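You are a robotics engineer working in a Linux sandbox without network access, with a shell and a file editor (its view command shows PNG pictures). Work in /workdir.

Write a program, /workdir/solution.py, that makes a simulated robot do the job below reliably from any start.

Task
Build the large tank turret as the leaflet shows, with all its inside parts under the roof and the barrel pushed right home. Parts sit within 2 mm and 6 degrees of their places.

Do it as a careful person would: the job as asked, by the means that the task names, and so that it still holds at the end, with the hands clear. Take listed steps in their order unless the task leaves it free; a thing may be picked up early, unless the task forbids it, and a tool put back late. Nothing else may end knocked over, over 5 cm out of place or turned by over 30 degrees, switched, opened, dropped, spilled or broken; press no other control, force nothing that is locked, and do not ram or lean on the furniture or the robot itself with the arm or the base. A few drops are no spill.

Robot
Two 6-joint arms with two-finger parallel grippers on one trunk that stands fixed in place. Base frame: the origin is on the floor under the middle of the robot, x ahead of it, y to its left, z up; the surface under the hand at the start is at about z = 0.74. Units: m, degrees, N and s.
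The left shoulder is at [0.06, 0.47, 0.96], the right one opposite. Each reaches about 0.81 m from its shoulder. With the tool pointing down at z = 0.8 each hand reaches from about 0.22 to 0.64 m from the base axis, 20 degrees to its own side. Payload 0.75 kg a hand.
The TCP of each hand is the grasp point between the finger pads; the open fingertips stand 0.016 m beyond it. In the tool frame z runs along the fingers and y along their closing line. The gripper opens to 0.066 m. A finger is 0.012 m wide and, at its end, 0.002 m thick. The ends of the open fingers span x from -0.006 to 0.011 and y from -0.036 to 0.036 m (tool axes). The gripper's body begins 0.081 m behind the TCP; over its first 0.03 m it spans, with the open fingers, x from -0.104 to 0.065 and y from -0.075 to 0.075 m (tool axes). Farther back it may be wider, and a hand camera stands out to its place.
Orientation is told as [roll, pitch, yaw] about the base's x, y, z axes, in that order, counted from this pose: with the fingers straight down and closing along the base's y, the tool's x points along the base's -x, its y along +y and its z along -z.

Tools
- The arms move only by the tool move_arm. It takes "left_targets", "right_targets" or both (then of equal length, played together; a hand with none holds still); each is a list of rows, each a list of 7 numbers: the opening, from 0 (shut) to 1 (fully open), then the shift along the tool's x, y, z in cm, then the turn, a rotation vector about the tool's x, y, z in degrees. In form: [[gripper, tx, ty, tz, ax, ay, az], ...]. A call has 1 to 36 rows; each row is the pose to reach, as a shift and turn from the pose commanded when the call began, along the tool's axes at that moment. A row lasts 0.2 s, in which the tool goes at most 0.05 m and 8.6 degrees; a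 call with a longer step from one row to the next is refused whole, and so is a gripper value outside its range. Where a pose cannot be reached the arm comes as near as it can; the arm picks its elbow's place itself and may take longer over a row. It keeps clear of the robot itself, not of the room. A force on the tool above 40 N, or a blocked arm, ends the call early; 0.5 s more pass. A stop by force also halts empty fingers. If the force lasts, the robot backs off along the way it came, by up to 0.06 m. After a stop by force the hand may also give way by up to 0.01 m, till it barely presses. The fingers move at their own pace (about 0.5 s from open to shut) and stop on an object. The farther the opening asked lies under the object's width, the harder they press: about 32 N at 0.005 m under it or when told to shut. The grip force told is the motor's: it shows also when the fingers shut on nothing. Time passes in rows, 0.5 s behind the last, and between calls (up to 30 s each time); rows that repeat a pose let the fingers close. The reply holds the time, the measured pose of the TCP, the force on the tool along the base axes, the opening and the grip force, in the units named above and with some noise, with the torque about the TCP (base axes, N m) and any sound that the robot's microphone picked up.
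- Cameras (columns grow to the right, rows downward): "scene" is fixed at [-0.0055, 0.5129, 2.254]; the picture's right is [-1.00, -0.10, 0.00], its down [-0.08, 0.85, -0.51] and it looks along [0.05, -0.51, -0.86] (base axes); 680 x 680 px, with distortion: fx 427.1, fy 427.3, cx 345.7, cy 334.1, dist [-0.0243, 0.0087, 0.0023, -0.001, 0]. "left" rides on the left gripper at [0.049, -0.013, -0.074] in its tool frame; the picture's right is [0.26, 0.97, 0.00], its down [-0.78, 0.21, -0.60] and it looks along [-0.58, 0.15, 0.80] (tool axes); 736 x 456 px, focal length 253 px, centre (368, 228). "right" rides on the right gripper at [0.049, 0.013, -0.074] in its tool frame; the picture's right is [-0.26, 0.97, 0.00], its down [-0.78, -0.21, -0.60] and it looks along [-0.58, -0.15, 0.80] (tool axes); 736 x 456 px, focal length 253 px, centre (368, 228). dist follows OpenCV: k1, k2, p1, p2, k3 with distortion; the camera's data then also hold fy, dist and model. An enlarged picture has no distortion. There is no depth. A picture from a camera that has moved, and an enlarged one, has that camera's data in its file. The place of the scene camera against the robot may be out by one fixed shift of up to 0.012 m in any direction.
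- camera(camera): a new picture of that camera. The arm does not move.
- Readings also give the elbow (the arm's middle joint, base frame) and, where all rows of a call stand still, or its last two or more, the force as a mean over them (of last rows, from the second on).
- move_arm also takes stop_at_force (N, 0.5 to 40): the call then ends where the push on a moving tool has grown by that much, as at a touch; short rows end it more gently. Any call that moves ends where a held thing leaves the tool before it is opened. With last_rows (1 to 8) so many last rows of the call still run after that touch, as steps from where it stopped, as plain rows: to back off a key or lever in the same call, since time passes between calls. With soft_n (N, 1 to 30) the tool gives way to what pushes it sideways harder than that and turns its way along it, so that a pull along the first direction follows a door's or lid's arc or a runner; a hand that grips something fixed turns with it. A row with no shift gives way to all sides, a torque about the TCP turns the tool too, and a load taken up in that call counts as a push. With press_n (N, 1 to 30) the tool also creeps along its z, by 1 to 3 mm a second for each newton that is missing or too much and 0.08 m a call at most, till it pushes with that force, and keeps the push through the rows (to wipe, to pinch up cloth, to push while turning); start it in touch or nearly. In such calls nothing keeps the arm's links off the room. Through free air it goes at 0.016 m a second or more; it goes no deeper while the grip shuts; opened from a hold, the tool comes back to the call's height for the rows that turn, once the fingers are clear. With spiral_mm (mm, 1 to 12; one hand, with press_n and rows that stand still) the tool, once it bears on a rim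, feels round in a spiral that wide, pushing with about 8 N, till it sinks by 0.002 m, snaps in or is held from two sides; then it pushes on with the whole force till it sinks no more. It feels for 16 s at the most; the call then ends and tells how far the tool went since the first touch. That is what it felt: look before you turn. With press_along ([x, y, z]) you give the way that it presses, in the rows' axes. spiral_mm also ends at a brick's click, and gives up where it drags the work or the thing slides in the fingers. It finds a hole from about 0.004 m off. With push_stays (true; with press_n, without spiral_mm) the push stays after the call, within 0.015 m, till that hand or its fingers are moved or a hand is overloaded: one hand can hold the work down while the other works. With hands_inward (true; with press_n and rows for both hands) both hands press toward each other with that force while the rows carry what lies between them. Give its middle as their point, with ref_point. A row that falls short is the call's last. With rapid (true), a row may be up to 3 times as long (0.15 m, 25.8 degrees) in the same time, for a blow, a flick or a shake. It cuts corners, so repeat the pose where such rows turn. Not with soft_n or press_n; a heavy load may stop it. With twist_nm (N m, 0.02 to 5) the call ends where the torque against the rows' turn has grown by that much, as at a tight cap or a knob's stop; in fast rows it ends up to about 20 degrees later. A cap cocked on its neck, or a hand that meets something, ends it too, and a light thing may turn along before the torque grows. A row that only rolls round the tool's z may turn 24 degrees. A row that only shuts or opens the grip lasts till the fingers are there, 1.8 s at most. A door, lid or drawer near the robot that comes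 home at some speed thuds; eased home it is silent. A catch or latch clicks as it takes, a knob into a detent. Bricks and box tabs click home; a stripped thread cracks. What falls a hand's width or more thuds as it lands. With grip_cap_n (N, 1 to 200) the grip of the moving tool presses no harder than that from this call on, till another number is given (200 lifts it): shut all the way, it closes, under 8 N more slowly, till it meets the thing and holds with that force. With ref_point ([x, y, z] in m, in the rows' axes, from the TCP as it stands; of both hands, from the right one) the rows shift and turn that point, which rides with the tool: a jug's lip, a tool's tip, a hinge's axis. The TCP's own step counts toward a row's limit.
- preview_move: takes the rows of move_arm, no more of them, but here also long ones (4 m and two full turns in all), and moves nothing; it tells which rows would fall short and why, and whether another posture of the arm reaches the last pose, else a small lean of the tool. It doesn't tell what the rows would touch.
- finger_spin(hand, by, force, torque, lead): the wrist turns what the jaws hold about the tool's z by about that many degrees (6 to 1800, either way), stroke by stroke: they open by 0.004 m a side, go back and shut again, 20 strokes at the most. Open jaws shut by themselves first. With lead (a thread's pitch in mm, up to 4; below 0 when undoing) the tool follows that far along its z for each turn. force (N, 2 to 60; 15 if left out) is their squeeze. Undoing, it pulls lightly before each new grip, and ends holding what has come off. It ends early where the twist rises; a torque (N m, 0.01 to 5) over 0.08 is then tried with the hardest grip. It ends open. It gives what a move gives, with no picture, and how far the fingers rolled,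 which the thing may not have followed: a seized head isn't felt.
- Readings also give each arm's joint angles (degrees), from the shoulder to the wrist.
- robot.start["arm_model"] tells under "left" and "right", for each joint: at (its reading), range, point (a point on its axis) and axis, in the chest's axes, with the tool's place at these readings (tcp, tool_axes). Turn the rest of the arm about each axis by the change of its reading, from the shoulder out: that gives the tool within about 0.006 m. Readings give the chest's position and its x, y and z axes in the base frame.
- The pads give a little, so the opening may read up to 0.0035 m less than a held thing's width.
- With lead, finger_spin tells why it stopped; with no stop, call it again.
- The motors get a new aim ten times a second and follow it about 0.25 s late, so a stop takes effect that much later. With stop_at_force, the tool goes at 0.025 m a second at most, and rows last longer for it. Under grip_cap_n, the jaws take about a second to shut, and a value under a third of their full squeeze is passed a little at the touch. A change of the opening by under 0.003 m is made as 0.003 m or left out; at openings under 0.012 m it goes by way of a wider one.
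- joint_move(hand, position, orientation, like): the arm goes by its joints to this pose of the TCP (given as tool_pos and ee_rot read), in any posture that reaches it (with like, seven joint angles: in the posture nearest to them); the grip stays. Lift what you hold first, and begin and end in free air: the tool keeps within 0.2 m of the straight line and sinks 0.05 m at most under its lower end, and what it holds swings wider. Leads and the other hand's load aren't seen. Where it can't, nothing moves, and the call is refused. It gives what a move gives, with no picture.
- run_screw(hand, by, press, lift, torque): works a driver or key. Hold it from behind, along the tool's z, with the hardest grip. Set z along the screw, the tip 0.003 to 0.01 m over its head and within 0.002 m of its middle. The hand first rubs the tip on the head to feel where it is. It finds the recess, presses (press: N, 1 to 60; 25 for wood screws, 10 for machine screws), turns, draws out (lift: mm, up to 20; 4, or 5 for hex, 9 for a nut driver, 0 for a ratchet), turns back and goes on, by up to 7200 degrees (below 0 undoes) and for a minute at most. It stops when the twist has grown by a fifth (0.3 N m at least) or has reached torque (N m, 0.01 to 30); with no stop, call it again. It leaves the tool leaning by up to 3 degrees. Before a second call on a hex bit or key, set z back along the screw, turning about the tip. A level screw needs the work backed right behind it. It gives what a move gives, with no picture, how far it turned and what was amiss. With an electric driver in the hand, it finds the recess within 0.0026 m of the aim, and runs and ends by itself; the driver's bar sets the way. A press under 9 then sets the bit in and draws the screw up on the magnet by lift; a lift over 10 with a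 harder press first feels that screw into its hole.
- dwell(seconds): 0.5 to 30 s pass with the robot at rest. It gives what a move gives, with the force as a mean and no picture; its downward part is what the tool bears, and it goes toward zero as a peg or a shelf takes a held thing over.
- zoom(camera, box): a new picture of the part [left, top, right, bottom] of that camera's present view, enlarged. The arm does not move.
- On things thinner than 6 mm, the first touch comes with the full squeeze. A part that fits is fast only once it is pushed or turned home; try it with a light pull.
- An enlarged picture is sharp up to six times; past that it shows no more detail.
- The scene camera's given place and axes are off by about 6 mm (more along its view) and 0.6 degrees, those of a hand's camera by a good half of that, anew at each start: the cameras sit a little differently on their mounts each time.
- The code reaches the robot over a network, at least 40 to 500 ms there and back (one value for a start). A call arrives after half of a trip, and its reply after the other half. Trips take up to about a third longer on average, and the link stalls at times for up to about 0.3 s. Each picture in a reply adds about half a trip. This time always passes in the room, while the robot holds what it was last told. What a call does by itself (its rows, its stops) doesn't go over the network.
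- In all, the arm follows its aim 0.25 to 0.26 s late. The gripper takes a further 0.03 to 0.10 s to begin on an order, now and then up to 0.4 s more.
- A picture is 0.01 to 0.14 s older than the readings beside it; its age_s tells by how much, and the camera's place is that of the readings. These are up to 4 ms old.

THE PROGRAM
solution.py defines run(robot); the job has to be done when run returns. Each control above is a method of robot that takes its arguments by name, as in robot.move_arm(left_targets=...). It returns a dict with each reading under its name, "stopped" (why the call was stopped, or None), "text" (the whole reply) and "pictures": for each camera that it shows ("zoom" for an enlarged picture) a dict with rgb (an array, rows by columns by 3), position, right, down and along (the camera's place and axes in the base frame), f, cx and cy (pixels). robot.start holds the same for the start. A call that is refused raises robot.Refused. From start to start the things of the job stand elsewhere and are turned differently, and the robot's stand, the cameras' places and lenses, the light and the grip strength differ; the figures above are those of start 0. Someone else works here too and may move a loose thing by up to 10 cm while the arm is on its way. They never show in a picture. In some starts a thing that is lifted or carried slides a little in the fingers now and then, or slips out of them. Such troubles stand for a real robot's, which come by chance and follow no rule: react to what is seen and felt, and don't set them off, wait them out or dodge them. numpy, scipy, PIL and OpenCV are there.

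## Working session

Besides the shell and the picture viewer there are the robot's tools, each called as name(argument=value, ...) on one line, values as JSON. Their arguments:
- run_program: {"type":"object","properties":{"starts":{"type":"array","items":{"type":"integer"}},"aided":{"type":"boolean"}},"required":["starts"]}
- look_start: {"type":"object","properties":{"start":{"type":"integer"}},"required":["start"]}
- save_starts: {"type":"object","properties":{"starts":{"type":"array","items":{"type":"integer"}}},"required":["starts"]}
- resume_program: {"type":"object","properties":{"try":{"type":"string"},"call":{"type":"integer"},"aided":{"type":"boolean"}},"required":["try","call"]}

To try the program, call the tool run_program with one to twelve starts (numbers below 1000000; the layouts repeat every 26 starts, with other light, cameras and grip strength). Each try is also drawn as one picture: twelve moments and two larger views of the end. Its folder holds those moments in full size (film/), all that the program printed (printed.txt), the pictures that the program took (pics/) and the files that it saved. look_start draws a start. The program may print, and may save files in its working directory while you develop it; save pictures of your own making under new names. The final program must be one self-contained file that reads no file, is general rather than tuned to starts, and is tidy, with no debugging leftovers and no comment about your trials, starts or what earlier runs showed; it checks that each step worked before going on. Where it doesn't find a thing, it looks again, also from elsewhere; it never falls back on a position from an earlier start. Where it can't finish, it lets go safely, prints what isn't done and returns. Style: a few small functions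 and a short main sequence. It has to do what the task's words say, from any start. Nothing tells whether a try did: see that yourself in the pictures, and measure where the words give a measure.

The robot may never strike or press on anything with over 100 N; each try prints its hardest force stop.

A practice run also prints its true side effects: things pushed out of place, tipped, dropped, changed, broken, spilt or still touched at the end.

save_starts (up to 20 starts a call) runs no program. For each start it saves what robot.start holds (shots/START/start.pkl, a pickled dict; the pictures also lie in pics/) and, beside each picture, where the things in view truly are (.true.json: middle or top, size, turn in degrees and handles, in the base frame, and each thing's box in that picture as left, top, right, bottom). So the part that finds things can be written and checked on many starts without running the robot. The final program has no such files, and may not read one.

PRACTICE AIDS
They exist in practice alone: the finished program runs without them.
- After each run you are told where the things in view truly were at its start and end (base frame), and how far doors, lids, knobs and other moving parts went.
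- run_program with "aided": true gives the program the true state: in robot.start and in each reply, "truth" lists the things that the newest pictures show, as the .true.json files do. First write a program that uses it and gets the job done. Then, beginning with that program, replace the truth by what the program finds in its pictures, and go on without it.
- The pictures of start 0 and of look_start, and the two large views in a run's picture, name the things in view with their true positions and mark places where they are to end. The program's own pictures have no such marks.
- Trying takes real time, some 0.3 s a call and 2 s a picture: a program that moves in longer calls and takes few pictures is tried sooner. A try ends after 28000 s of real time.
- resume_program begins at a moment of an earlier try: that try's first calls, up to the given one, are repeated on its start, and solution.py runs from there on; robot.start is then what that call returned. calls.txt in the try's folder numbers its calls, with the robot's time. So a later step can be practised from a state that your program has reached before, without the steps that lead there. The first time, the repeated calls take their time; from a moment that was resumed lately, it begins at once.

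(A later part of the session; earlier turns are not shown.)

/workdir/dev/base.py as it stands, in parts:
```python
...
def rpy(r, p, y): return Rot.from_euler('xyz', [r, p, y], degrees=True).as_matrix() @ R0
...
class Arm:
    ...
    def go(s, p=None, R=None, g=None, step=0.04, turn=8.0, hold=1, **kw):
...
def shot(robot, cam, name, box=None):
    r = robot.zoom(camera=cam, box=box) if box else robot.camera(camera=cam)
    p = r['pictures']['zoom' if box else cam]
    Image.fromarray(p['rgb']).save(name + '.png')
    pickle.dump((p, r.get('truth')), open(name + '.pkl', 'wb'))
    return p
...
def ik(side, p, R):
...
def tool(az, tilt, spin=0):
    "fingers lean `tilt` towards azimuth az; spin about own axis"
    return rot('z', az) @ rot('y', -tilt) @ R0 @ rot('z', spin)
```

View /workdir/pics/sheet.png

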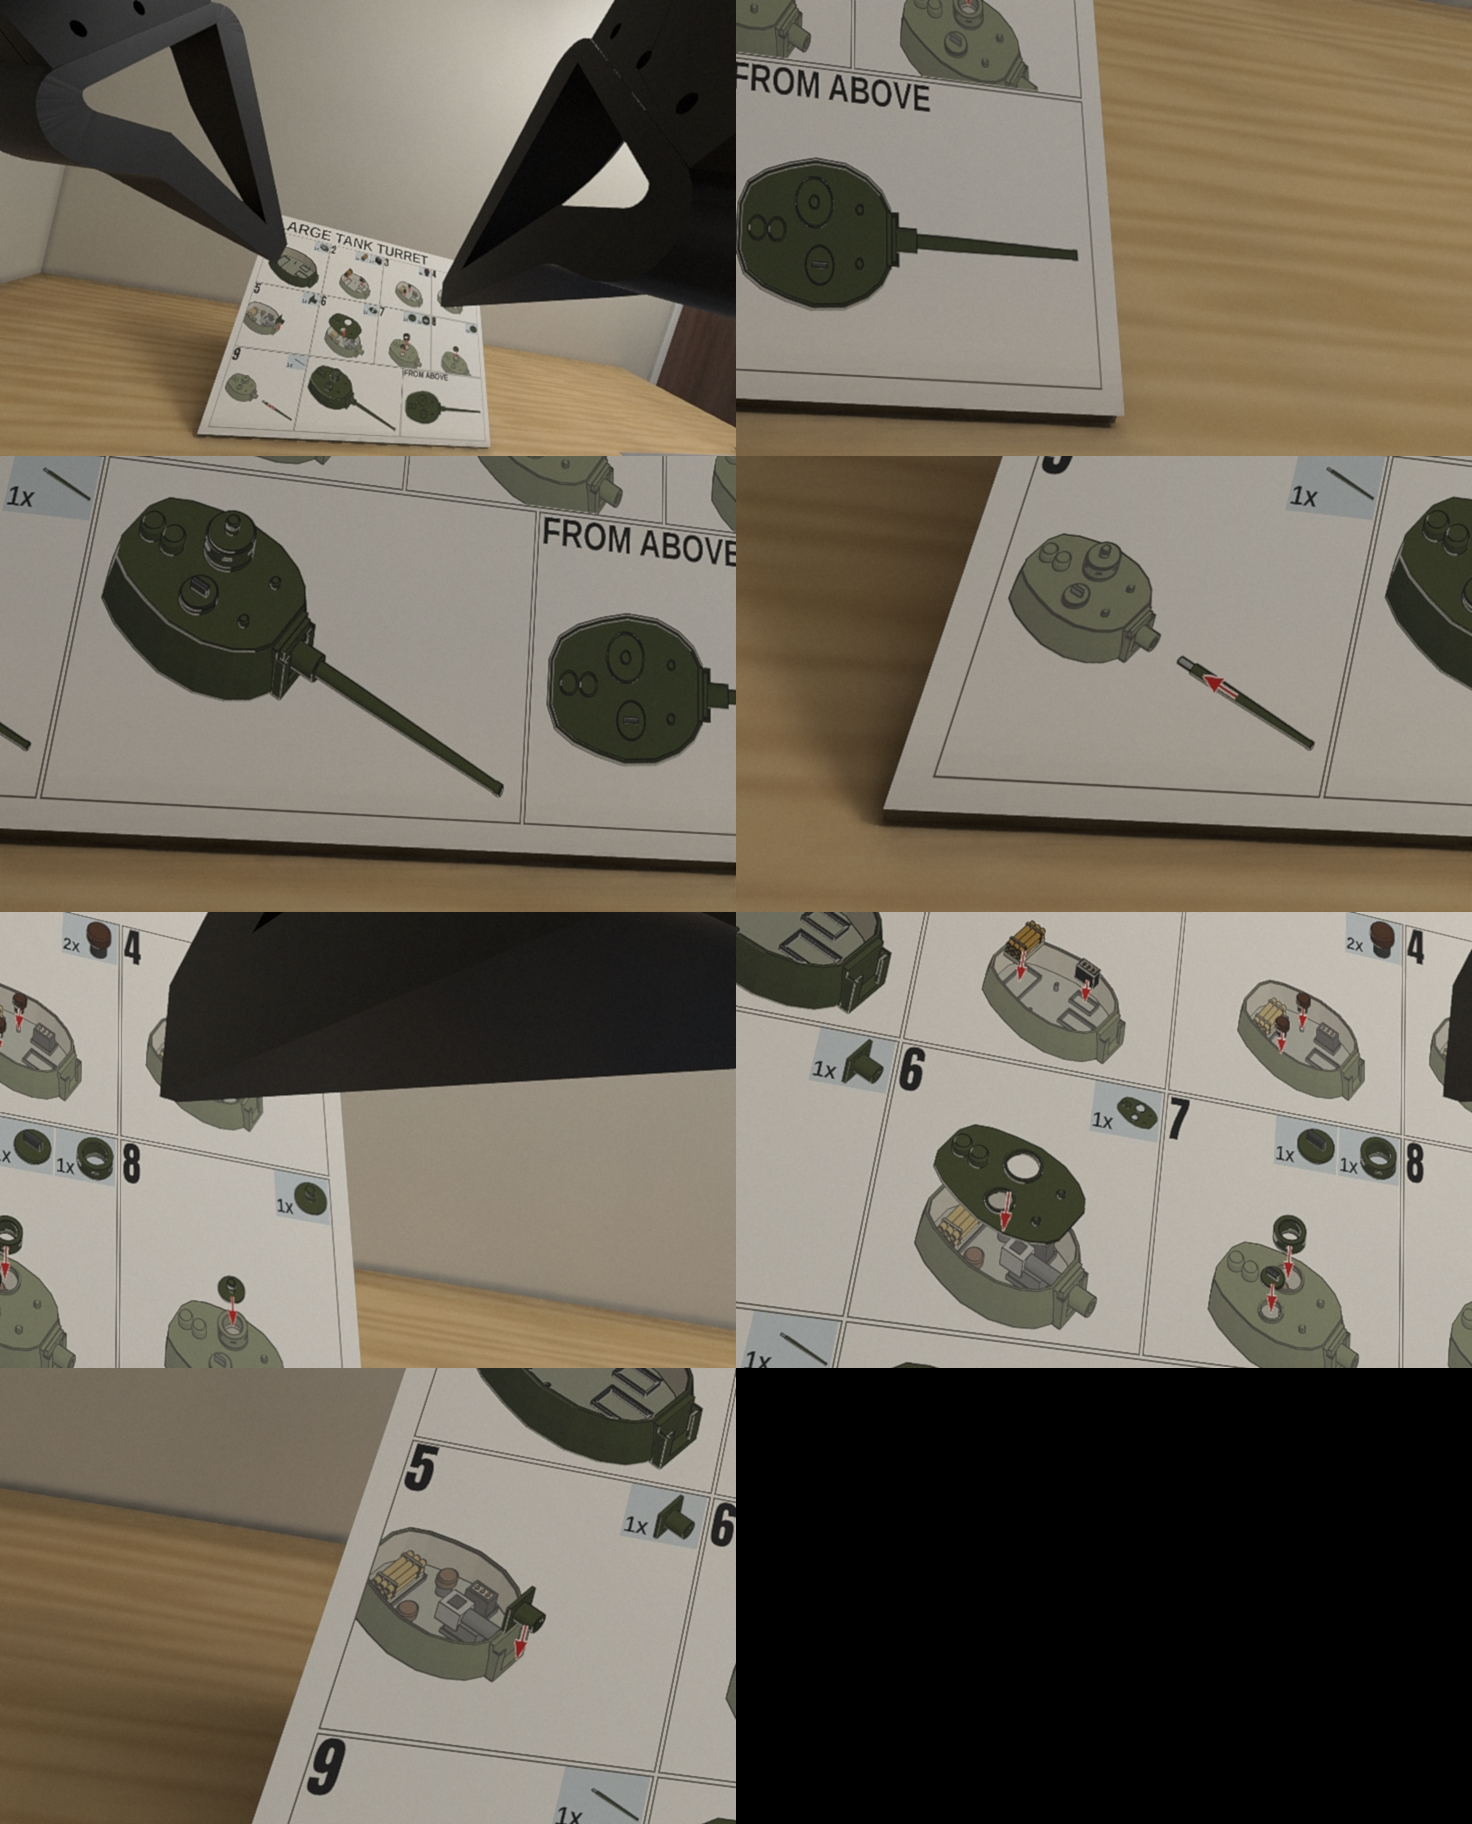

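```bash
cd /workdir; cat >> dev/base.py <<'EOF'
def zoom_at(robot, cam, c, P, size, name):
    q = np.array([c['right'], c['down'], c['along']]) @ (np.array(P) - c['position'])
    u, v = c['cx'] + c['f'] * q[0] / q[2], c['cy'] + c['f'] * q[1] / q[2]
    h = min(227, max(38, size * c['f'] / q[2] / 2)); w = h * 736 / 456
    u = min(max(u, w), 736 - w); v = min(max(v, h), 456 - h)
    return shot(robot, cam, name, [int(u - w), int(v - h), int(u + w), int(v + h)])
def ok(side, p, R):
    q = ik(side, p, R)
    return q is not None and q[1] < 67 and q[2] > 24 and q[2] < 165 and abs(q[3]) < 100 and 8 < q[4] < 120 and abs(q[5]) < 165
EOF
python3 - <<'EOF'
import json
for i in [10,25,4]:
    t={}
    for c in ['scene','left','right']:
        for th in json.load(open(f'/workdir/shots/{i}/pics/000_{c}.true.json'))['things']:
            t[(th['name'],tuple(th.get('centre',[])))]=th
    print(i)
    for k in sorted(t): print(k, t[k].get('yaw'), t[k].get('tilt'))
EOF
```

```text
10
('large turret shell', (0.49, 0.099, 0.773)) -90.0 0
('model barrel', (0.323, -0.113, 0.764)) -90.0 0
('model breech', (0.55, 0.249, 0.766)) -17.0 0
('model radio', (0.383, 0.256, 0.761)) 171.0 0
('round turret seat', (0.263, 0.337, 0.75)) -96.0 79
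('round turret seat', (0.358, 0.422, 0.761)) -107.0 0
('small roof hatch', (0.276, -0.274, 0.754)) -155.0 27
('stowage rack', (0.382, -0.132, 0.763)) 47.0 0
('turret cupola', (0.424, -0.209, 0.759)) 96.0 0
('turret leaflet', (0.738, 0.061, 0.873)) -96.0 0
('turret mantlet', (0.339, -0.278, 0.763)) 142.0 16
('turret project board', (0.435, 0.05, 0.752)) -90.0 0
('turret roof', (0.534, 0.398, 0.76)) -105.0 0
('wide cupola hatch', (0.407, -0.328, 0.758)) -8.0 0
25
('large turret shell', (0.49, 0.099, 0.773)) -90.0 0
('model barrel', (0.323, -0.113, 0.764)) -90.0 0
('model breech', (0.278, 0.308, 0.766)) 11.0 29
('model radio', (0.293, 0.094, 0.761)) 4.0 0
('round turret seat', (0.262, 0.228, 0.75)) -89.0 79
('round turret seat', (0.364, 0.087, 0.761)) 51.0 0
('small roof hatch', (0.277, -0.3, 0.754)) 116.0 32
('stowage rack', (0.506, -0.158, 0.763)) -121.0 0
('turret cupola', (0.401, -0.32, 0.759)) 123.0 0
('turret leaflet', (0.752, 0.086, 0.873)) -103.0 0
('turret mantlet', (0.412, -0.122, 0.763)) -176.0 16
('turret project board', (0.435, 0.05, 0.752)) -90.0 0
('turret roof', (0.47, 0.397, 0.76)) -114.0 0
('wide cupola hatch', (0.366, -0.209, 0.758)) -179.0 0
4
('large turret shell', (0.49, -0.001, 0.773)) -90.0 0
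('model barrel', (0.323, -0.213, 0.764)) -90.0 0
('model breech', (0.326, 0.286, 0.766)) 61.0 0
('model radio', (0.276, 0.007, 0.753)) -91.0 0
('round turret seat', (0.292, -0.043, 0.761)) -179.0 0
('round turret seat', (0.388, 0.101, 0.761)) -139.0 0
('stowage rack', (0.504, -0.178, 0.763)) 132.0 0
('turret cupola', (0.49, -0.363, 0.759)) 14.0 0
('turret leaflet', (0.759, 0.071, 0.873)) -101.0 0
('turret mantlet', (0.369, -0.219, 0.763)) 0.0 16
('turret project board', (0.435, -0.05, 0.752)) -90.0 0
('turret roof', (0.461, 0.241, 0.76)) -88.0 0
('wide cupola hatch', (0.368, -0.483, 0.75)) -1.0 0
```

```bash
cd /workdir; python3 - <<'EOF'
import json, numpy as np, collections
rows=collections.defaultdict(list)
for i in range(26):
    t={}
    for c in ['scene','left','right']:
        for th in json.load(open(f'/workdir/shots/{i}/pics/000_{c}.true.json'))['things']:
            t[(th['name'],tuple(th.get('centre',[])))]=th
    b=[k[1] for k in t if 'board' in k[0]][0]
    for k in sorted(t):
        if k[0] in ('duster','turret project board','large turret shell') or not k[1]: continue
        x,y,z=k[1]
        d=min(np.hypot(x-.06,y-.47),np.hypot(x-.06,y+.47))
        rows[k[0]].append(f"{i}:({x-b[0]:+.2f},{y-b[1]:+.2f})"+(f"t{t[k]['tilt']}" if t[k].get('tilt') else '')+(f"R{d:.2f}" if d>.59 else ''))
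for k in rows: print(k, len(rows[k]), ' '.join(rows[k]))
EOF
```

```text
model barrel 26 0:(-0.11,-0.16) 1:(-0.11,-0.16) 2:(-0.15,-0.21)t1 3:(-0.14,-0.06)t1 4:(-0.11,-0.16) 5:(-0.08,-0.19)t1 6:(-0.11,-0.16) 7:(-0.11,-0.16) 8:(-0.14,-0.09)t1 9:(-0.11,-0.16) 10:(-0.11,-0.16) 11:(-0.11,-0.16) 12:(-0.11,-0.16) 13:(-0.11,-0.16) 14:(-0.13,-0.11)t1 15:(-0.11,-0.16) 16:(-0.15,-0.04)t1 17:(-0.11,-0.16) 18:(-0.09,-0.19)t1 19:(-0.19,-0.12)t179 20:(-0.11,-0.16) 21:(-0.11,-0.16) 22:(-0.09,-0.11)t1 23:(-0.11,-0.16) 24:(-0.11,-0.16) 25:(-0.11,-0.16)
model breech 26 0:(-0.10,+0.34) 1:(-0.15,+0.31) 2:(-0.17,+0.27)t13 3:(-0.04,+0.35) 4:(-0.11,+0.34) 5:(-0.13,+0.33) 6:(-0.07,+0.34) 7:(-0.13,+0.30) 8:(-0.07,+0.39) 9:(-0.11,+0.29) 10:(+0.12,+0.20) 11:(-0.15,+0.10) 12:(-0.14,+0.38) 13:(-0.14,+0.39) 14:(-0.04,+0.36) 15:(-0.09,+0.38) 16:(-0.15,+0.15) 17:(-0.12,+0.14) 18:(-0.02,+0.39) 19:(-0.01,+0.22) 20:(-0.14,+0.22) 21:(-0.12,+0.28) 22:(+0.20,+0.28)t90R0.67 23:(-0.12,+0.33) 24:(-0.17,+0.15) 25:(-0.16,+0.26)t29
model radio 26 0:(-0.07,+0.21) 1:(-0.06,+0.21) 2:(-0.05,+0.33) 3:(+0.15,+0.19)R0.63 4:(-0.16,+0.06) 5:(-0.04,+0.22) 6:(-0.10,+0.39) 7:(+0.09,+0.19)R0.59 8:(+0.14,+0.18)R0.64 9:(-0.11,+0.38) 10:(-0.05,+0.21) 11:(-0.07,+0.08) 12:(-0.11,+0.06) 13:(-0.03,+0.37) 14:(+0.05,+0.21) 15:(+0.01,+0.22) 16:(-0.06,+0.27) 17:(-0.08,+0.37) 18:(-0.16,+0.29)t21 19:(-0.14,+0.26) 20:(-0.16,+0.36)t17 21:(-0.09,+0.34) 22:(-0.15,+0.35) 23:(-0.16,+0.20)t19 24:(-0.11,+0.16) 25:(-0.14,+0.04)
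round turret seat 49 0:(-0.09,+0.28) 0:(+0.06,-0.13)R0.61 1:(-0.06,+0.39) 1:(+0.08,-0.10) 2:(-0.10,-0.01) 2:(+0.02,-0.19) 3:(-0.05,+0.05) 3:(-0.04,+0.09) 4:(-0.14,+0.01) 4:(-0.05,+0.15) 5:(-0.10,+0.05) 5:(-0.06,+0.45)t138 6:(-0.17,-0.01)t79 7:(-0.14,-0.17) 7:(-0.05,-0.05) 8:(-0.05,+0.18) 8:(+0.00,-0.16) 9:(-0.08,-0.03) 9:(-0.05,+0.06) 10:(-0.17,+0.29)t79 10:(-0.08,+0.37) 11:(-0.11,+0.39) 12:(-0.13,+0.11) 12:(-0.13,+0.20) 13:(-0.14,+0.09) 13:(-0.11,+0.21) 14:(-0.14,+0.38) 14:(-0.05,-0.10) 15:(+0.06,-0.19) 15:(+0.10,+0.19)R0.66 16:(-0.17,+0.23) 16:(-0.04,+0.32) 17:(-0.16,+0.00) 17:(-0.13,+0.38) 18:(-0.16,+0.01) 19:(-0.10,-0.01) 19:(-0.07,+0.17) 20:(-0.07,+0.38) 20:(+0.09,-0.11)R0.61 21:(-0.14,-0.08) 21:(-0.04,+0.38) 22:(-0.16,+0.17) 22:(-0.04,-0.06) 23:(-0.04,+0.04)R0.60 23:(+0.09,-0.13)R0.59 24:(-0.07,+0.37) 24:(+0.05,-0.09)R0.61 25:(-0.17,+0.18)t79 25:(-0.07,+0.04)
small roof hatch 25 0:(+0.06,-0.18)R0.59 1:(-0.16,-0.35)t27 2:(-0.10,-0.41)t35 3:(+0.05,-0.17) 5:(-0.16,-0.28)t25 6:(-0.09,-0.37) 7:(+0.08,-0.20) 8:(-0.06,-0.05) 9:(-0.07,-0.15)t4 10:(-0.16,-0.32)t27 11:(-0.16,-0.41)t5 12:(-0.16,-0.27)t35 13:(+0.09,-0.14) 14:(-0.12,-0.28) 15:(-0.15,-0.37) 16:(-0.13,-0.36) 17:(-0.16,-0.26)t26 18:(-0.13,-0.41)t5 19:(+0.01,-0.22)R0.60 20:(-0.16,-0.17)t30 21:(-0.16,-0.23)t29 22:(+0.10,-0.12)R0.60 23:(-0.16,-0.31)t29 24:(-0.14,-0.38) 25:(-0.16,-0.35)t32
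stowage rack 26 0:(-0.14,+0.00) 1:(-0.14,+0.02) 2:(+0.01,+0.21) 3:(-0.16,+0.11)t13 4:(+0.07,-0.13) 5:(-0.18,+0.14)t90 6:(+0.14,+0.21)R0.65 7:(-0.15,+0.01) 8:(+0.09,-0.14)R0.61 9:(-0.17,-0.11)t10 10:(-0.05,-0.18) 11:(-0.08,-0.00) 12:(+0.11,+0.20)R0.64 13:(-0.07,+0.00) 14:(-0.05,+0.22) 15:(-0.09,+0.25) 16:(-0.06,+0.04)R0.62 17:(-0.12,+0.06) 18:(-0.04,+0.22) 19:(-0.17,+0.12)t24 20:(-0.06,+0.03) 21:(-0.07,-0.01) 22:(-0.04,+0.20) 23:(-0.14,+0.12) 24:(-0.06,+0.27) 25:(+0.07,-0.21)
turret cupola 26 0:(+0.03,-0.26) 1:(+0.02,-0.25) 2:(+0.05,-0.28) 3:(+0.03,-0.29) 4:(+0.05,-0.31) 5:(+0.03,-0.37) 6:(+0.03,-0.26) 7:(+0.03,-0.26) 8:(+0.02,-0.27) 9:(-0.01,-0.23) 10:(-0.01,-0.26) 11:(-0.06,-0.41)t16 12:(+0.02,-0.36) 13:(-0.03,-0.38) 14:(+0.01,-0.22) 15:(-0.06,-0.28) 16:(+0.05,-0.31) 17:(+0.05,-0.32) 18:(+0.05,-0.29) 19:(-0.01,-0.41)t19 20:(-0.03,-0.32) 21:(+0.04,-0.23) 22:(+0.03,-0.31) 23:(+0.07,-0.26) 24:(-0.03,-0.42)t14 25:(-0.03,-0.37)
turret mantlet 26 0:(-0.01,-0.10)t16 1:(-0.17,-0.24)t16 2:(+0.07,-0.19)t16R0.59 3:(+0.09,-0.11)t16R0.63 4:(-0.07,-0.17)t16 5:(+0.07,-0.10)t16R0.65 6:(-0.04,-0.09)t16R0.61 7:(+0.06,-0.11)t16R0.60 8:(-0.10,+0.00)t16 9:(+0.03,-0.17)t16 10:(-0.10,-0.33)t16 11:(-0.17,-0.14)t16 12:(+0.07,-0.11)t16R0.66 13:(-0.16,-0.14) 14:(+0.05,-0.11)t16R0.59 15:(-0.11,+0.09)t16 16:(+0.08,-0.19)t16R0.60 17:(-0.00,-0.10)t16 18:(-0.06,+0.02)t16 19:(+0.05,-0.14)t16R0.68 20:(-0.04,-0.10)t16 21:(+0.04,-0.11)t16 22:(+0.01,-0.12)t16 23:(-0.06,-0.02)t16 24:(+0.05,-0.22)t16 25:(-0.02,-0.17)t16
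turret roof 26 0:(+0.11,+0.31)R0.62 1:(+0.09,+0.34) 2:(+0.08,+0.34) 3:(+0.08,+0.35) 4:(+0.03,+0.29) 5:(+0.07,+0.37) 6:(+0.09,+0.36) 7:(+0.13,+0.36)t5 8:(+0.08,+0.33) 9:(+0.04,+0.33) 10:(+0.10,+0.35) 11:(+0.04,+0.34) 12:(+0.07,+0.38) 13:(+0.03,+0.26) 14:(+0.09,+0.33) 15:(+0.13,+0.33)R0.64 16:(+0.13,+0.34)R0.63 17:(+0.09,+0.30) 18:(+0.11,+0.31) 19:(+0.13,+0.35)t5R0.60 20:(+0.08,+0.35) 21:(+0.09,+0.35) 22:(-0.01,+0.38) 23:(+0.03,+0.32) 24:(+0.07,+0.26) 25:(+0.03,+0.35)
wide cupola hatch 26 0:(-0.05,-0.26) 1:(-0.01,-0.39) 2:(-0.02,-0.34) 3:(+0.03,-0.36) 4:(-0.07,-0.43) 5:(+0.04,-0.26) 6:(+0.01,-0.39) 7:(+0.04,-0.36) 8:(+0.01,-0.40) 9:(-0.01,-0.44) 10:(-0.03,-0.38) 11:(+0.05,-0.33)R0.60 12:(+0.06,-0.25) 13:(+0.02,-0.22) 14:(+0.00,-0.34) 15:(-0.01,-0.37) 16:(-0.04,-0.41)t27 17:(-0.06,-0.44) 18:(-0.02,-0.34) 19:(-0.06,-0.33) 20:(+0.05,-0.28) 21:(+0.01,-0.37) 22:(+0.01,-0.22) 23:(-0.02,-0.40) 24:(-0.01,-0.28) 25:(-0.07,-0.26)
turret leaflet 5 1:(+0.27,-0.02)R0.79 4:(+0.32,+0.12)R0.80 10:(+0.30,+0.01)R0.79 13:(+0.26,+0.02)R0.78 25:(+0.32,+0.04)R0.79
```

```bash
cd /workdir; cat dev/base.py > solution.py; cat >> solution.py <<'EOF'
def run(robot):
    A = {'left': Arm(robot,'left'), 'right': Arm(robot,'right')}
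    home = {'left':[0.3,0.4,1.05],'right':[0.3,-0.4,1.05]}
    for s in A: A[s].go(home[s], rpy(0,0,0))
    def view(side, name, P, size, az, tilt, dist, extra=()):
        R = tool(az, tilt); P = np.array(P)
        p = P - dist * R[:, 2] - 0.025 * R[:, 0]
        if not ok(side, p, R): print('skip', name, ik(side,p,R)); return
        a = A[side]
        if np.linalg.norm(a.p - p) > .08:
            a.go(a.p + [0,0,max(0,.93-a.p[2])]); a.go([p[0],p[1],max(p[2],.93)], R)
        a.go(p, R, hold=3)
        c = shot(robot, side, name)
        zoom_at(robot, side, c, P, size, name + 'z')
        for k, (Q, sz) in enumerate(extra): zoom_at(robot, side, c, Q, sz, name + 'z%d' % k)
    S = [0.49,0.099,0.77]
    ex = [([0.49,0.01,0.78],.07),([0.50,0.07,0.755],.08),([0.49,0.14,0.755],.08)]
    view('left','shell_a',S,.17,-40,10,.13,ex)
    view('left','shell_b',S,.17,-90,20,.13,ex)
    view('left','shell_c',S,.17,0,25,.13,ex)
    view('left','shell_d',S,.17,-40,55,.13,ex[:1])
    for n,P,sz in [('breech',(0.55,0.249,0.766),.08),('radio',(0.383,0.256,0.761),.05),('roof',(0.534,0.398,0.76),.15),('seat',(0.358,0.422,0.761),.05)]:
        for k,(az,t) in enumerate([(-20,5),(-70,55),(20,60)]):
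            view('left',f'{n}_{k}',P,sz,az,t,.10 if n!='roof' else .13)
    for k,(az,t) in enumerate([(-20,5),(-100,50),(60,50)]):
        view('left',f'seatb_{k}',(0.263,0.337,0.75),.05,az,t,.10)
    A['left'].go(A['left'].p+[0,0,.1]);A['left'].go(home['left'], rpy(0,0,0))
    view('right','shell_e',[0.49,0.01,0.775],.07,70,50,.11)
    view('right','shell_f',[0.49,0.01,0.775],.07,60,15,.10)
    view('right','shell_g',[0.49,0.01,0.775],.07,10,55,.11)
    for n,P,sz in [('rack',(0.382,-0.132,0.763),.07),('cupola',(0.424,-0.209,0.759),.06),('mantlet',(0.339,-0.278,0.763),.06),('wide',(0.407,-0.328,0.758),.06),('small',(0.276,-0.274,0.754),.05),('barrel',(0.323,-0.113,0.764),.17)]:
        for k,(az,t) in enumerate([(30,5),(85,55),(-15,60)]):
            view('right',f'{n}_{k}',P,sz,az,t,.10 if n!='barrel' else .14)
EOF
```

```text
(no output)
```

run_program(starts=[10], aided=true)

```text
start 10: the program ran to its end; ended at 230 s after 183 calls; force stops 4, the hardest at 40 N; side effects: cast mantlet is still touched; picture: runs/006_start10/film.png
truly, at the start (base frame, m): model breech middle [0.55, 0.249, 0.766], turned -17.0 degrees; model radio middle [0.383, 0.256, 0.761], turned 171.0 degrees; stowage rack middle [0.382, -0.132, 0.763], turned 47.0 degrees; round turret seat middle [0.358, 0.422, 0.761], turned -107.0 degrees; round turret seat middle [0.263, 0.337, 0.75], turned -96.0 degrees; turret roof middle [0.534, 0.398, 0.76], turned -105.0 degrees; turret cupola middle [0.424, -0.209, 0.759], turned 96.0 degrees; wide cupola hatch middle [0.407, -0.328, 0.758], turned -8.0 degrees; small roof hatch middle [0.276, -0.274, 0.754], turned -155.0 degrees; turret mantlet middle [0.339, -0.278, 0.763], turned 142.0 degrees;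 model barrel middle [0.323, -0.113, 0.764], turned -90.0 degrees; turret project board middle [0.435, 0.05, 0.752], turned -90.0 degrees; large turret shell middle [0.49, 0.099, 0.773], turned -90.0 degrees; turret leaflet middle [0.738, 0.061, 0.873], turned -96.0 degrees
truly, at the end (base frame, m): model breech middle [0.564, 0.273, 0.766], turned -16.0 degrees; model radio middle [0.397, 0.277, 0.761], turned 172.0 degrees; stowage rack middle [0.465, -0.253, 0.763], turned 73.0 degrees; round turret seat middle [0.369, 0.443, 0.761], turned -106.0 degrees; round turret seat middle [0.263, 0.337, 0.75], turned -96.0 degrees; turret roof middle [0.545, 0.421, 0.76], turned -104.0 degrees; turret cupola middle [0.484, -0.199, 0.759], turned 135.0 degrees; small roof hatch middle [0.275, -0.272, 0.749], turned -146.0 degrees; model barrel middle [0.344, -0.133, 0.764], turned -90.0 degrees; turret project board middle [0.453, 0.072, 0.752], turned -89.0 degrees; large turret shell middle [0.507, 0.122, 0.773], turned -89.0 degrees; duster middle [0.531, -0.612, 0.756], its own corners [[0.473, -0.676, 0.741], [0.433, -0.604, 0.743], [0.617, -0.594, 0.741], [0.597, -0.681, 0.741]], 27% lying open; turret leaflet middle [0.744, 0.063, 0.873], turned -94.0 degrees
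.93  ] [  0. -55.  85.] got [ 0.4249 -0.0786  0.8406] [-98.7, 7.3, 69.7] stopped in row 4 (right hand): the force on the tool passed its limit at 40 N (the readings are from after the stop); the commanded pose is now the measured one [3.7, 10.8, -4.0] [68.6, 63.9, 0.0, 75.7, 82.8, -95.2, -138.0]
right cmd [ 0.2044 -0.2548  0.93  ] [  0. -60. -15.] got [ 0.4202 -0.0655  0.8539] [-110.3, 0.7, 72.7] None [-16.9, -16.0, 26.5] [68.5, 68.5, 0.0, 71.4, 73.5, -102.6, -132.0]
right cmd [ 0.2044 -0.2548  0.8257] [  0. -60. -15.] got [ 0.4526 -0.1758  0.8513] [-109.2, 1.0, 72.5] None [4.4, 7.5, -4.3] [58.7, 59.6, 0.0, 96.7, 69.5, -102.1, -114.5]
right cmd [ 0.2044 -0.2548  0.93  ] [  0. -60. -15.] got [ 0.4571 -0.1517  0.8531] [-110.3, 1.0, 69.5] stopped in row 3 (right hand): the force on the tool passed its limit at 40 N (the readings are from after the stop); the commanded pose is now the measured one [4.5, 7.2, -3.2] [60.0, 62.7, 0.0, 87.7, 71.5, -102.8, -121.1]
right cmd [ 0.334  -0.1066  0.93  ] [ 0. -5. 30.] got [ 0.467  -0.1456  0.8523] [-108.2, 4.0, 60.8] stopped in row 3 (right hand): the force on the tool passed its limit at 40 N (the readings are from after the stop); the commanded pose is now the measured one [-0.6, -1.3, -2.3] [59.9, 65.5, 0.0, 77.7, 77.2, -103.2, -132.2]
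right cmd [ 0.334  -0.1066  0.9056] [ 0. -5. 30.] got [ 0.4866 -0.1599  0.8523] [-107.7, 5.2, 59.1] None [4.4, 8.5, -8.6] [57.1, 65.5, 0.0, 77.1, 76.3, -101.8, -133.7]
right cmd [ 0.334  -0.1066  0.93  ] [ 0. -5. 30.] got [ 0.4678 -0.1467  0.8534] [-107.8, 4.6, 59.5] None [-5.6, -7.9, 6.4] [59.8, 65.5, 0.0, 76.9, 78.1, -103.3, -133.7]
right cmd [ 0.3143 -0.213   0.93  ] [  0. -55.  85.] got [ 0.4187 -0.1757  0.9129] [-65.5, 42.7, 101.2] None [2.7, 6.8, -4.6] [61.6, 23.5, 0.0, 119.0, 83.3, -62.5, -174.9]
right cmd [ 0.3143 -0.213   0.8648] [  0. -55.  85.] got [ 0.447  -0.2066  0.9271] [-65.6, 42.8, 101.0] None [3.1, 6.2, -4.7] [55.1, 20.0, 0.0, 121.3, 78.7, -58.5, -175.6]
right cmd [ 0.3143 -0.213   0.93  ] [  0. -55.  85.] got [ 0.4035 -0.1681  0.9065] [-66.0, 42.9, 100.9] None [-2.3, -6.7, 2.7] [64.4, 24.6, 0.0, 119.1, 84.7, -64.6, -173.6]
right cmd [ 0.218  -0.0849  0.93  ] [  0. -60. -15.] got [ 0.43   -0.1755  0.8531] [-110.8, 15.4, 100.6] None [-9.2, -5.9, 24.4] [51.9, 55.0, 0.0, 119.7, 34.6, -105.8, -109.7]
right cmd [ 0.218  -0.0849  0.8557] [  0. -60. -15.] got [ 0.4763 -0.2318  0.8543] [-107.5, 15.8, 101.7] None [2.0, 1.6, -8.7] [38.2, 52.4, 0.0, 123.2, 21.2, -102.8, -108.2]
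```

```bash
cd /workdir; grep skip runs/006_start10/printed.txt; ls runs/006_start10/*.png | wc -l
cat > dev/sheet.py <<'EOF'
import sys
from PIL import Image, ImageDraw
def sheet(files, cols=2, scale=1.0, out='/workdir/pics/sheet.png', flip=True):
    w,h=int(736*scale),int(456*scale)
    W=Image.new('RGB',(cols*w,((len(files)+cols-1)//cols)*h))
    for k,f in enumerate(files):
        try: im=Image.open(f).convert('RGB')
        except FileNotFoundError: continue
        if flip: im=im.rotate(180)
        im=im.resize((w,h),Image.LANCZOS); ImageDraw.Draw(im).text((4,4),f.split('/')[-1],fill=(255,255,0))
        W.paste(im,(k%cols*w,k//cols*h))
    W.save(out)
if __name__=='__main__':
    d=sys.argv[1]; sheet([f'{d}/{n}.png' for n in sys.argv[4:]],int(sys.argv[2]),float(sys.argv[3]))
EOF
python3 dev/sheet.py runs/006_start10 2 1 shell_a shell_az shell_bz shell_cz shell_ez shell_fz shell_gz shell_az1
```

```text
skip shell_d [  41.43328997   17.05322552  129.20163754 -176.76318588   21.27735327
skip roof_2 [  37.30224739   19.41245981  137.68592313 -107.97037451   50.01070303
skip seat_2 [ 63.67233766  15.72154654 162.58148699 -95.34952325  59.82735493
skip shell_f [ 47.08154257  62.03831648  23.45359403   3.36953427  79.88839925
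82
```

View /workdir/pics/sheet.png

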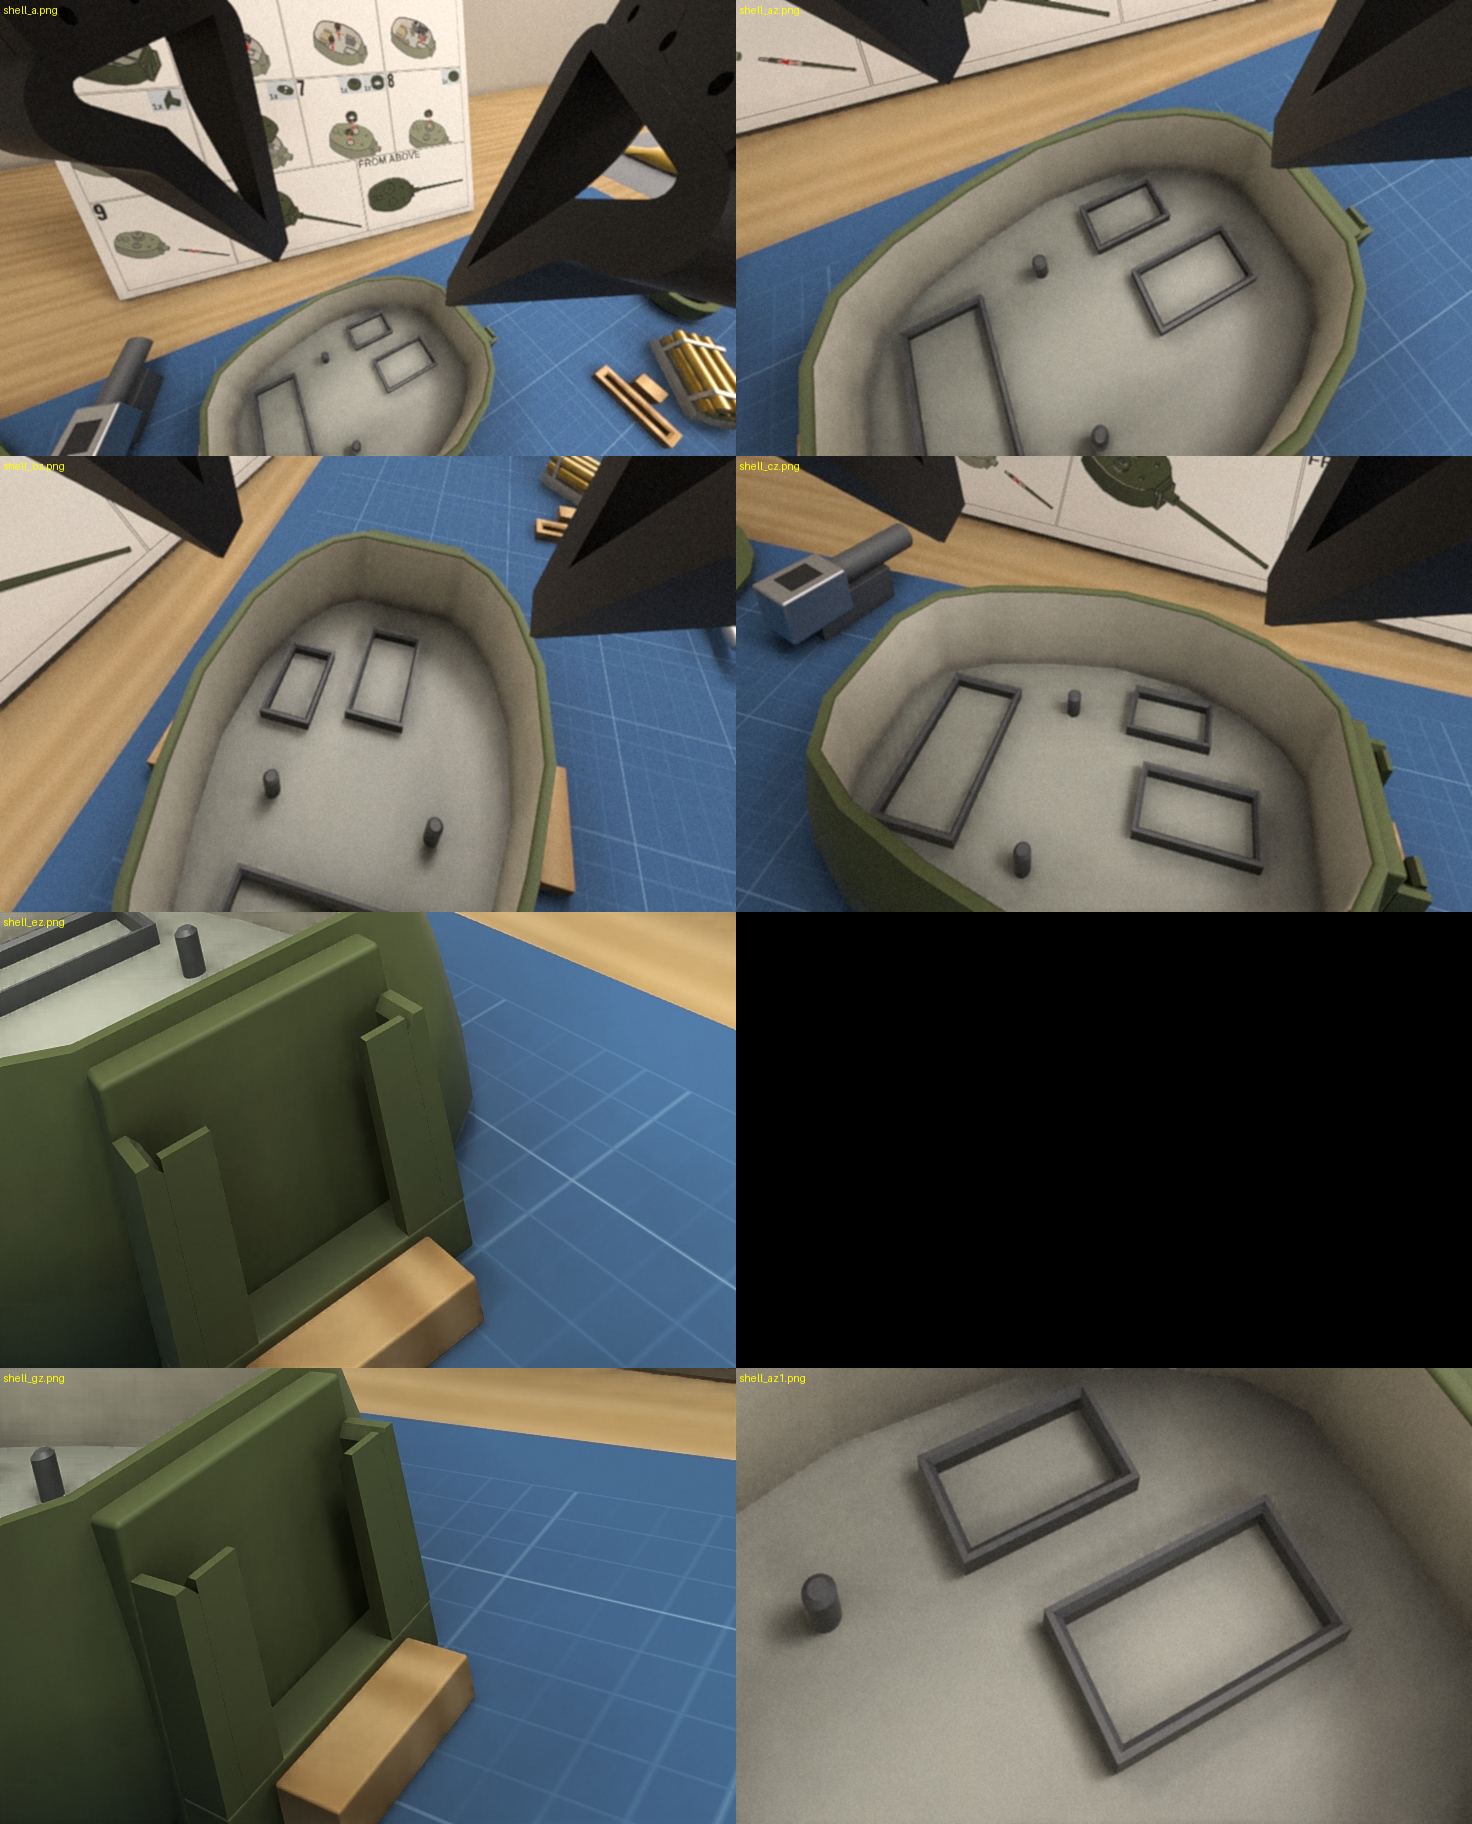

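```bash
cd /workdir; grep -n right runs/006_start10/printed.txt | cut -c1-260 | head -40; python3 dev/sheet.py runs/006_start10 3 .75 breech_0z breech_1z breech_2z radio_0z radio_1z radio_2z roof_0z roof_1z seat_0z seat_1z seatb_0z seatb_1z seatb_2z rack_0z rack_1z
```

```text
2:right cmd [ 0.3  -0.4   1.05] [0. 0. 0.] got [ 0.3009 -0.3986  1.0507] [0.5, 0.0, 0.1] None [5.9, 2.2, 2.2] [16.1, -20.4, 0.0, 112.6, 0.5, 87.7, 16.0]
53:right cmd [ 0.3  -0.4   1.05] [0. 0. 0.] got [ 0.2989 -0.4004  1.0506] [0.8, 0.0, 0.0] None [0.7, 0.5, 0.7] [15.6, -20.9, 0.0, 113.0, 0.8, 87.7, 15.5]
54:right cmd [ 0.4667 -0.0541  0.93  ] [  0. -50.  70.] got [ 0.4649 -0.0586  0.9278] [0.3, -49.8, 69.5] None [-6.6, -6.3, 2.0] [37.3, 25.4, 0.0, 94.4, 59.6, 28.5, -78.5]
55:right cmd [ 0.4667 -0.0541  0.8649] [  0. -50.  70.] got [ 0.4685 -0.0535  0.8697] [-0.5, -50.8, 70.1] None [2.1, 0.8, 3.5] [37.5, 32.3, 0.0, 95.9, 77.5, 24.8, -98.2]
58:right cmd [ 0.4154 -0.0032  0.8586] [  0. -55.  10.] got [ 0.4523 -0.0391  0.8545] [-1.1, -50.5, 51.1] None [6.0, 7.7, -6.1] [47.0, 31.6, 0.0, 100.9, 143.6, 3.6, -146.3]
59:right cmd [ 0.4154 -0.0032  0.93  ] [  0. -55.  10.] got [ 0.4512 -0.0387  0.8695] [-1.1, -50.9, 50.7] None [5.3, 5.5, -6.1] [47.3, 29.7, 0.0, 101.1, 135.7, 2.2, -138.0]
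60:right cmd [ 0.396  -0.1239  0.93  ] [ 0. -5. 30.] got [ 0.4508 -0.0387  0.8694] [-1.3, -50.8, 51.0] None [4.2, 6.2, -5.7] [47.3, 29.6, 0.0, 101.1, 132.7, 2.2, -135.1]
61:right cmd [ 0.396  -0.1239  0.8648] [ 0. -5. 30.] got [ 0.4829 -0.0049  0.8337] [-1.6, -51.4, 51.2] None [-3.6, -7.1, 5.2] [47.3, 40.7, 0.0, 88.7, 116.5, 1.6, -119.0]
62:right cmd [ 0.396  -0.1239  0.93  ] [ 0. -5. 30.] got [ 0.4518 -0.0363  0.8707] [-1.6, -50.6, 51.7] None [4.9, 7.3, -6.8] [47.3, 29.8, 0.0, 100.3, 108.2, 1.9, -111.1]
63:right cmd [ 0.3761 -0.1993  0.93  ] [  0. -55.  85.] got [ 0.467  -0.0857  0.8496] [-71.0, -61.7, 156.3] None [-7.0, -3.3, 5.9] [26.2, 45.7, 0.0, 99.6, 113.2, 64.3, -175.0]
64:right cmd [ 0.3761 -0.1993  0.8408] [  0. -55.  85.] got [ 0.5149 -0.0521  0.7982] [-75.5, -60.8, 159.8] None [-18.2, -14.8, 24.8] [27.3, 61.0, 0.0, 79.3, 113.6, 62.9, -172.3]
65:right cmd [ 0.3761 -0.1993  0.93  ] [  0. -55.  85.] got [ 0.4673 -0.0846  0.8398] [-70.2, -62.0, 155.6] None [7.8, 4.5, -8.2] [26.3, 47.2, 0.0, 98.8, 113.3, 64.3, -175.2]
66:right cmd [ 0.3104 -0.1128  0.93  ] [  0. -60. -15.] got [ 0.469  -0.0858  0.84  ] [-70.5, -62.6, 154.9] None [7.6, 4.4, -7.7] [26.2, 47.2, 0.0, 99.2, 114.5, 64.3, -175.4]
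67:right cmd [ 0.3104 -0.1128  0.8347] [  0. -60. -15.] got [ 0.5017 -0.0646  0.7979] [-72.9, -62.2, 156.9] stopped in row 4 (right hand): the force on the tool passed its limit at 40 N (the readings are from after the stop); the commanded pose is now the meas
68:right cmd [ 0.3104 -0.1128  0.93  ] [  0. -60. -15.] got [ 0.4563 -0.0962  0.8715] [-71.6, -63.0, 155.7] None [7.7, 4.8, -7.2] [25.8, 40.8, 0.0, 104.9, 114.2, 64.7, -174.6]
69:right cmd [ 0.438  -0.2009  0.93  ] [ 0. -5. 30.] got [0.4883 0.035  0.9464] [-32.3, 1.0, 137.3] None [-12.1, -14.3, -2.3] [50.4, 45.6, 0.0, 46.7, -3.1, 55.5, -86.2]
70:right cmd [ 0.438  -0.2009  0.8608] [ 0. -5. 30.] got [0.5182 0.0578 0.8889] [-32.3, 0.9, 137.2] None [-14.1, -16.6, -1.0] [49.7, 61.9, 0.0, 26.3, -2.5, 59.6, -87.2]
71:right cmd [ 0.438  -0.2009  0.93  ] [ 0. -5. 30.] got [0.4912 0.0336 0.933 ] [-31.4, 1.0, 137.1] None [14.8, 16.7, 0.0] [50.2, 46.9, 0.0, 46.7, -3.1, 55.2, -86.2]
72:right cmd [ 0.4181 -0.2763  0.93  ] [  0. -55.  85.] got [0.5011 0.0322 0.9536] [-27.4, -2.1, 149.6] None [-7.6, -7.0, -1.1] [46.4, 58.8, 0.0, 18.5, 8.0, 76.4, -102.8]
73:right cmd [ 0.4181 -0.2763  0.8368] [  0. -55.  85.] got [0.5064 0.0302 0.9461] [-27.3, -2.1, 149.7] None [-7.8, -7.4, -0.2] [45.8, 60.5, 0.0, 16.6, 8.3, 76.9, -103.4]
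74:right cmd [ 0.4181 -0.2763  0.93  ] [  0. -55.  85.] got [0.4332 0.0474 0.9828] [-26.3, -1.9, 150.0] None [14.0, 17.7, 3.2] [52.6, 44.3, 0.0, 40.2, 5.3, 69.7, -97.7]
75:right cmd [ 0.3524 -0.1898  0.93  ] [  0. -60. -15.] got [0.3751 0.0382 0.9077] [-110.4, -48.1, 134.1] None [-2.1, -7.1, 5.0] [70.8, 50.0, 0.0, 95.1, 42.1, -77.2, -63.3]
76:right cmd [ 0.3524 -0.1898  0.8307] [  0. -60. -15.] got [0.4548 0.0225 0.8554] [-110.5, -48.4, 134.1] None [-4.8, -7.6, 6.2] [60.8, 60.3, 0.0, 85.6, 32.7, -74.4, -57.9]
77:right cmd [ 0.3524 -0.1898  0.93  ] [  0. -60. -15.] got [0.3739 0.0432 0.8973] [-109.9, -48.4, 133.9] None [3.6, 8.9, -7.8] [71.1, 51.8, 0.0, 93.6, 42.3, -77.0, -63.1]
78:right cmd [ 0.353  -0.2699  0.93  ] [ 0. -5. 30.] got [ 0.3987 -0.0031  0.9665] [-57.7, -1.3, 83.5] None [-4.6, -13.1, -0.5] [70.6, 36.8, 0.0, 71.0, 118.6, -69.3, -170.1]
79:right cmd [ 0.353  -0.2699  0.8648] [ 0. -5. 30.] got [ 0.4533 -0.0162  0.9313] [-57.3, -1.2, 83.0] None [-5.3, -10.3, 1.0] [64.4, 41.4, 0.0, 69.4, 117.1, -63.1, -170.2]
80:right cmd [ 0.353  -0.2699  0.93  ] [ 0. -5. 30.] got [ 0.4019 -0.0023  0.9549] [-57.5, -0.4, 83.3] None [5.1, 13.7, -2.6] [70.3, 38.3, 0.0, 70.4, 118.6, -69.2, -170.2]
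81:right cmd [ 0.3331 -0.3453  0.93  ] [  0. -55.  85.] got [ 0.4021 -0.0086  0.9595] [-54.9, 0.8, 89.5] None [5.2, 13.0, -2.1] [69.0, 33.6, 0.0, 76.3, 120.1, -62.7, -174.9]
82:right cmd [ 0.3331 -0.3453  0.8408] [  0. -55.  85.] got [ 0.4448 -0.0813  0.9338] [-54.7, 0.9, 89.9] None [5.7, 9.8, -2.4] [60.4, 27.2, 0.0, 92.9, 113.0, -51.0, -168.7]
83:right cmd [ 0.3331 -0.3453  0.93  ] [  0. -55.  85.] got [ 0.4016 -0.0128  0.9709] [-55.2, 0.3, 89.7] None [-4.3, -12.1, -1.0] [68.9, 31.8, 0.0, 77.4, 120.0, -62.6, -175.2]
84:right cmd [ 0.2674 -0.2588  0.93  ] [  0. -60. -15.] got [0.4101 0.0208 0.9075] [-110.0, -32.3, 87.7] None [-4.1, -15.3, 6.0] [73.0, 70.3, 0.0, 50.9, 73.7, -95.5, -115.2]
85:right cmd [ 0.2674 -0.2588  0.8347] [  0. -60. -15.] got [ 0.4541 -0.0622  0.8673] [-109.8, -31.9, 87.2] None [3.9, 10.1, -8.2] [65.3, 65.1, 0.0, 72.8, 70.7, -95.2, -97.9]
86:right cmd [ 0.2674 -0.2588  0.93  ] [  0. -60. -15.] got [0.412  0.0187 0.9095] [-110.4, -32.8, 88.0] None [-5.2, -15.5, 5.2] [72.6, 69.9, 0.0, 51.5, 73.4, -95.6, -114.4]
87:right cmd [ 0.421  -0.3199  0.93  ] [ 0. -5. 30.] got [0.4248 0.0213 0.9194] [-103.4, -30.2, 80.0] None [-4.9, -12.6, 3.2] [72.1, 70.6, 0.0, 43.9, 79.1, -93.7, -125.0]
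88:right cmd [ 0.421  -0.3199  0.8598] [ 0. -5. 30.] got [ 0.4934 -0.007   0.9169] [-102.3, -29.0, 78.9] None [-2.9, -6.4, -1.7] [64.7, 70.6, 0.0, 43.8, 76.9, -87.2, -125.0]
89:right cmd [ 0.421  -0.3199  0.93  ] [ 0. -5. 30.] got [0.4263 0.0222 0.921 ] [-103.2, -30.2, 80.1] None [-5.6, -17.8, 5.6] [71.9, 70.6, 0.0, 43.4, 79.1, -93.4, -125.4]
90:right cmd [ 0.4011 -0.3953  0.93  ] [  0. -55.  85.] got [ 0.3942 -0.0479  0.9321] [-74.9, 20.1, 124.5] None [3.6, 9.1, -5.8] [63.3, 23.6, 0.0, 116.6, 49.7, -45.4, -141.1]
91:right cmd [ 0.4011 -0.3953  0.8358] [  0. -55.  85.] got [ 0.4808 -0.0871  0.9458] [-74.4, 20.3, 124.7] None [-4.4, -3.4, -0.2] [48.9, 23.5, 0.0, 112.3, 34.5, -35.4, -135.2]
92:right cmd [ 0.4011 -0.3953  0.93  ] [  0. -55.  85.] got [ 0.3969 -0.0484  0.9349] [-75.0, 20.0, 124.3] None [4.2, 5.9, -3.6] [62.9, 23.3, 0.0, 116.2, 49.8, -45.0, -141.4]
93:right cmd [ 0.3354 -0.3088  0.93  ] [  0. -60. -15.] got [ 0.4133 -0.0256  0.8816] [-127.2, -10.5, 133.0] None [-9.8, -12.8, 14.4] [57.8, 64.0, 0.0, 92.3, 18.7, -104.3, -86.1]
```

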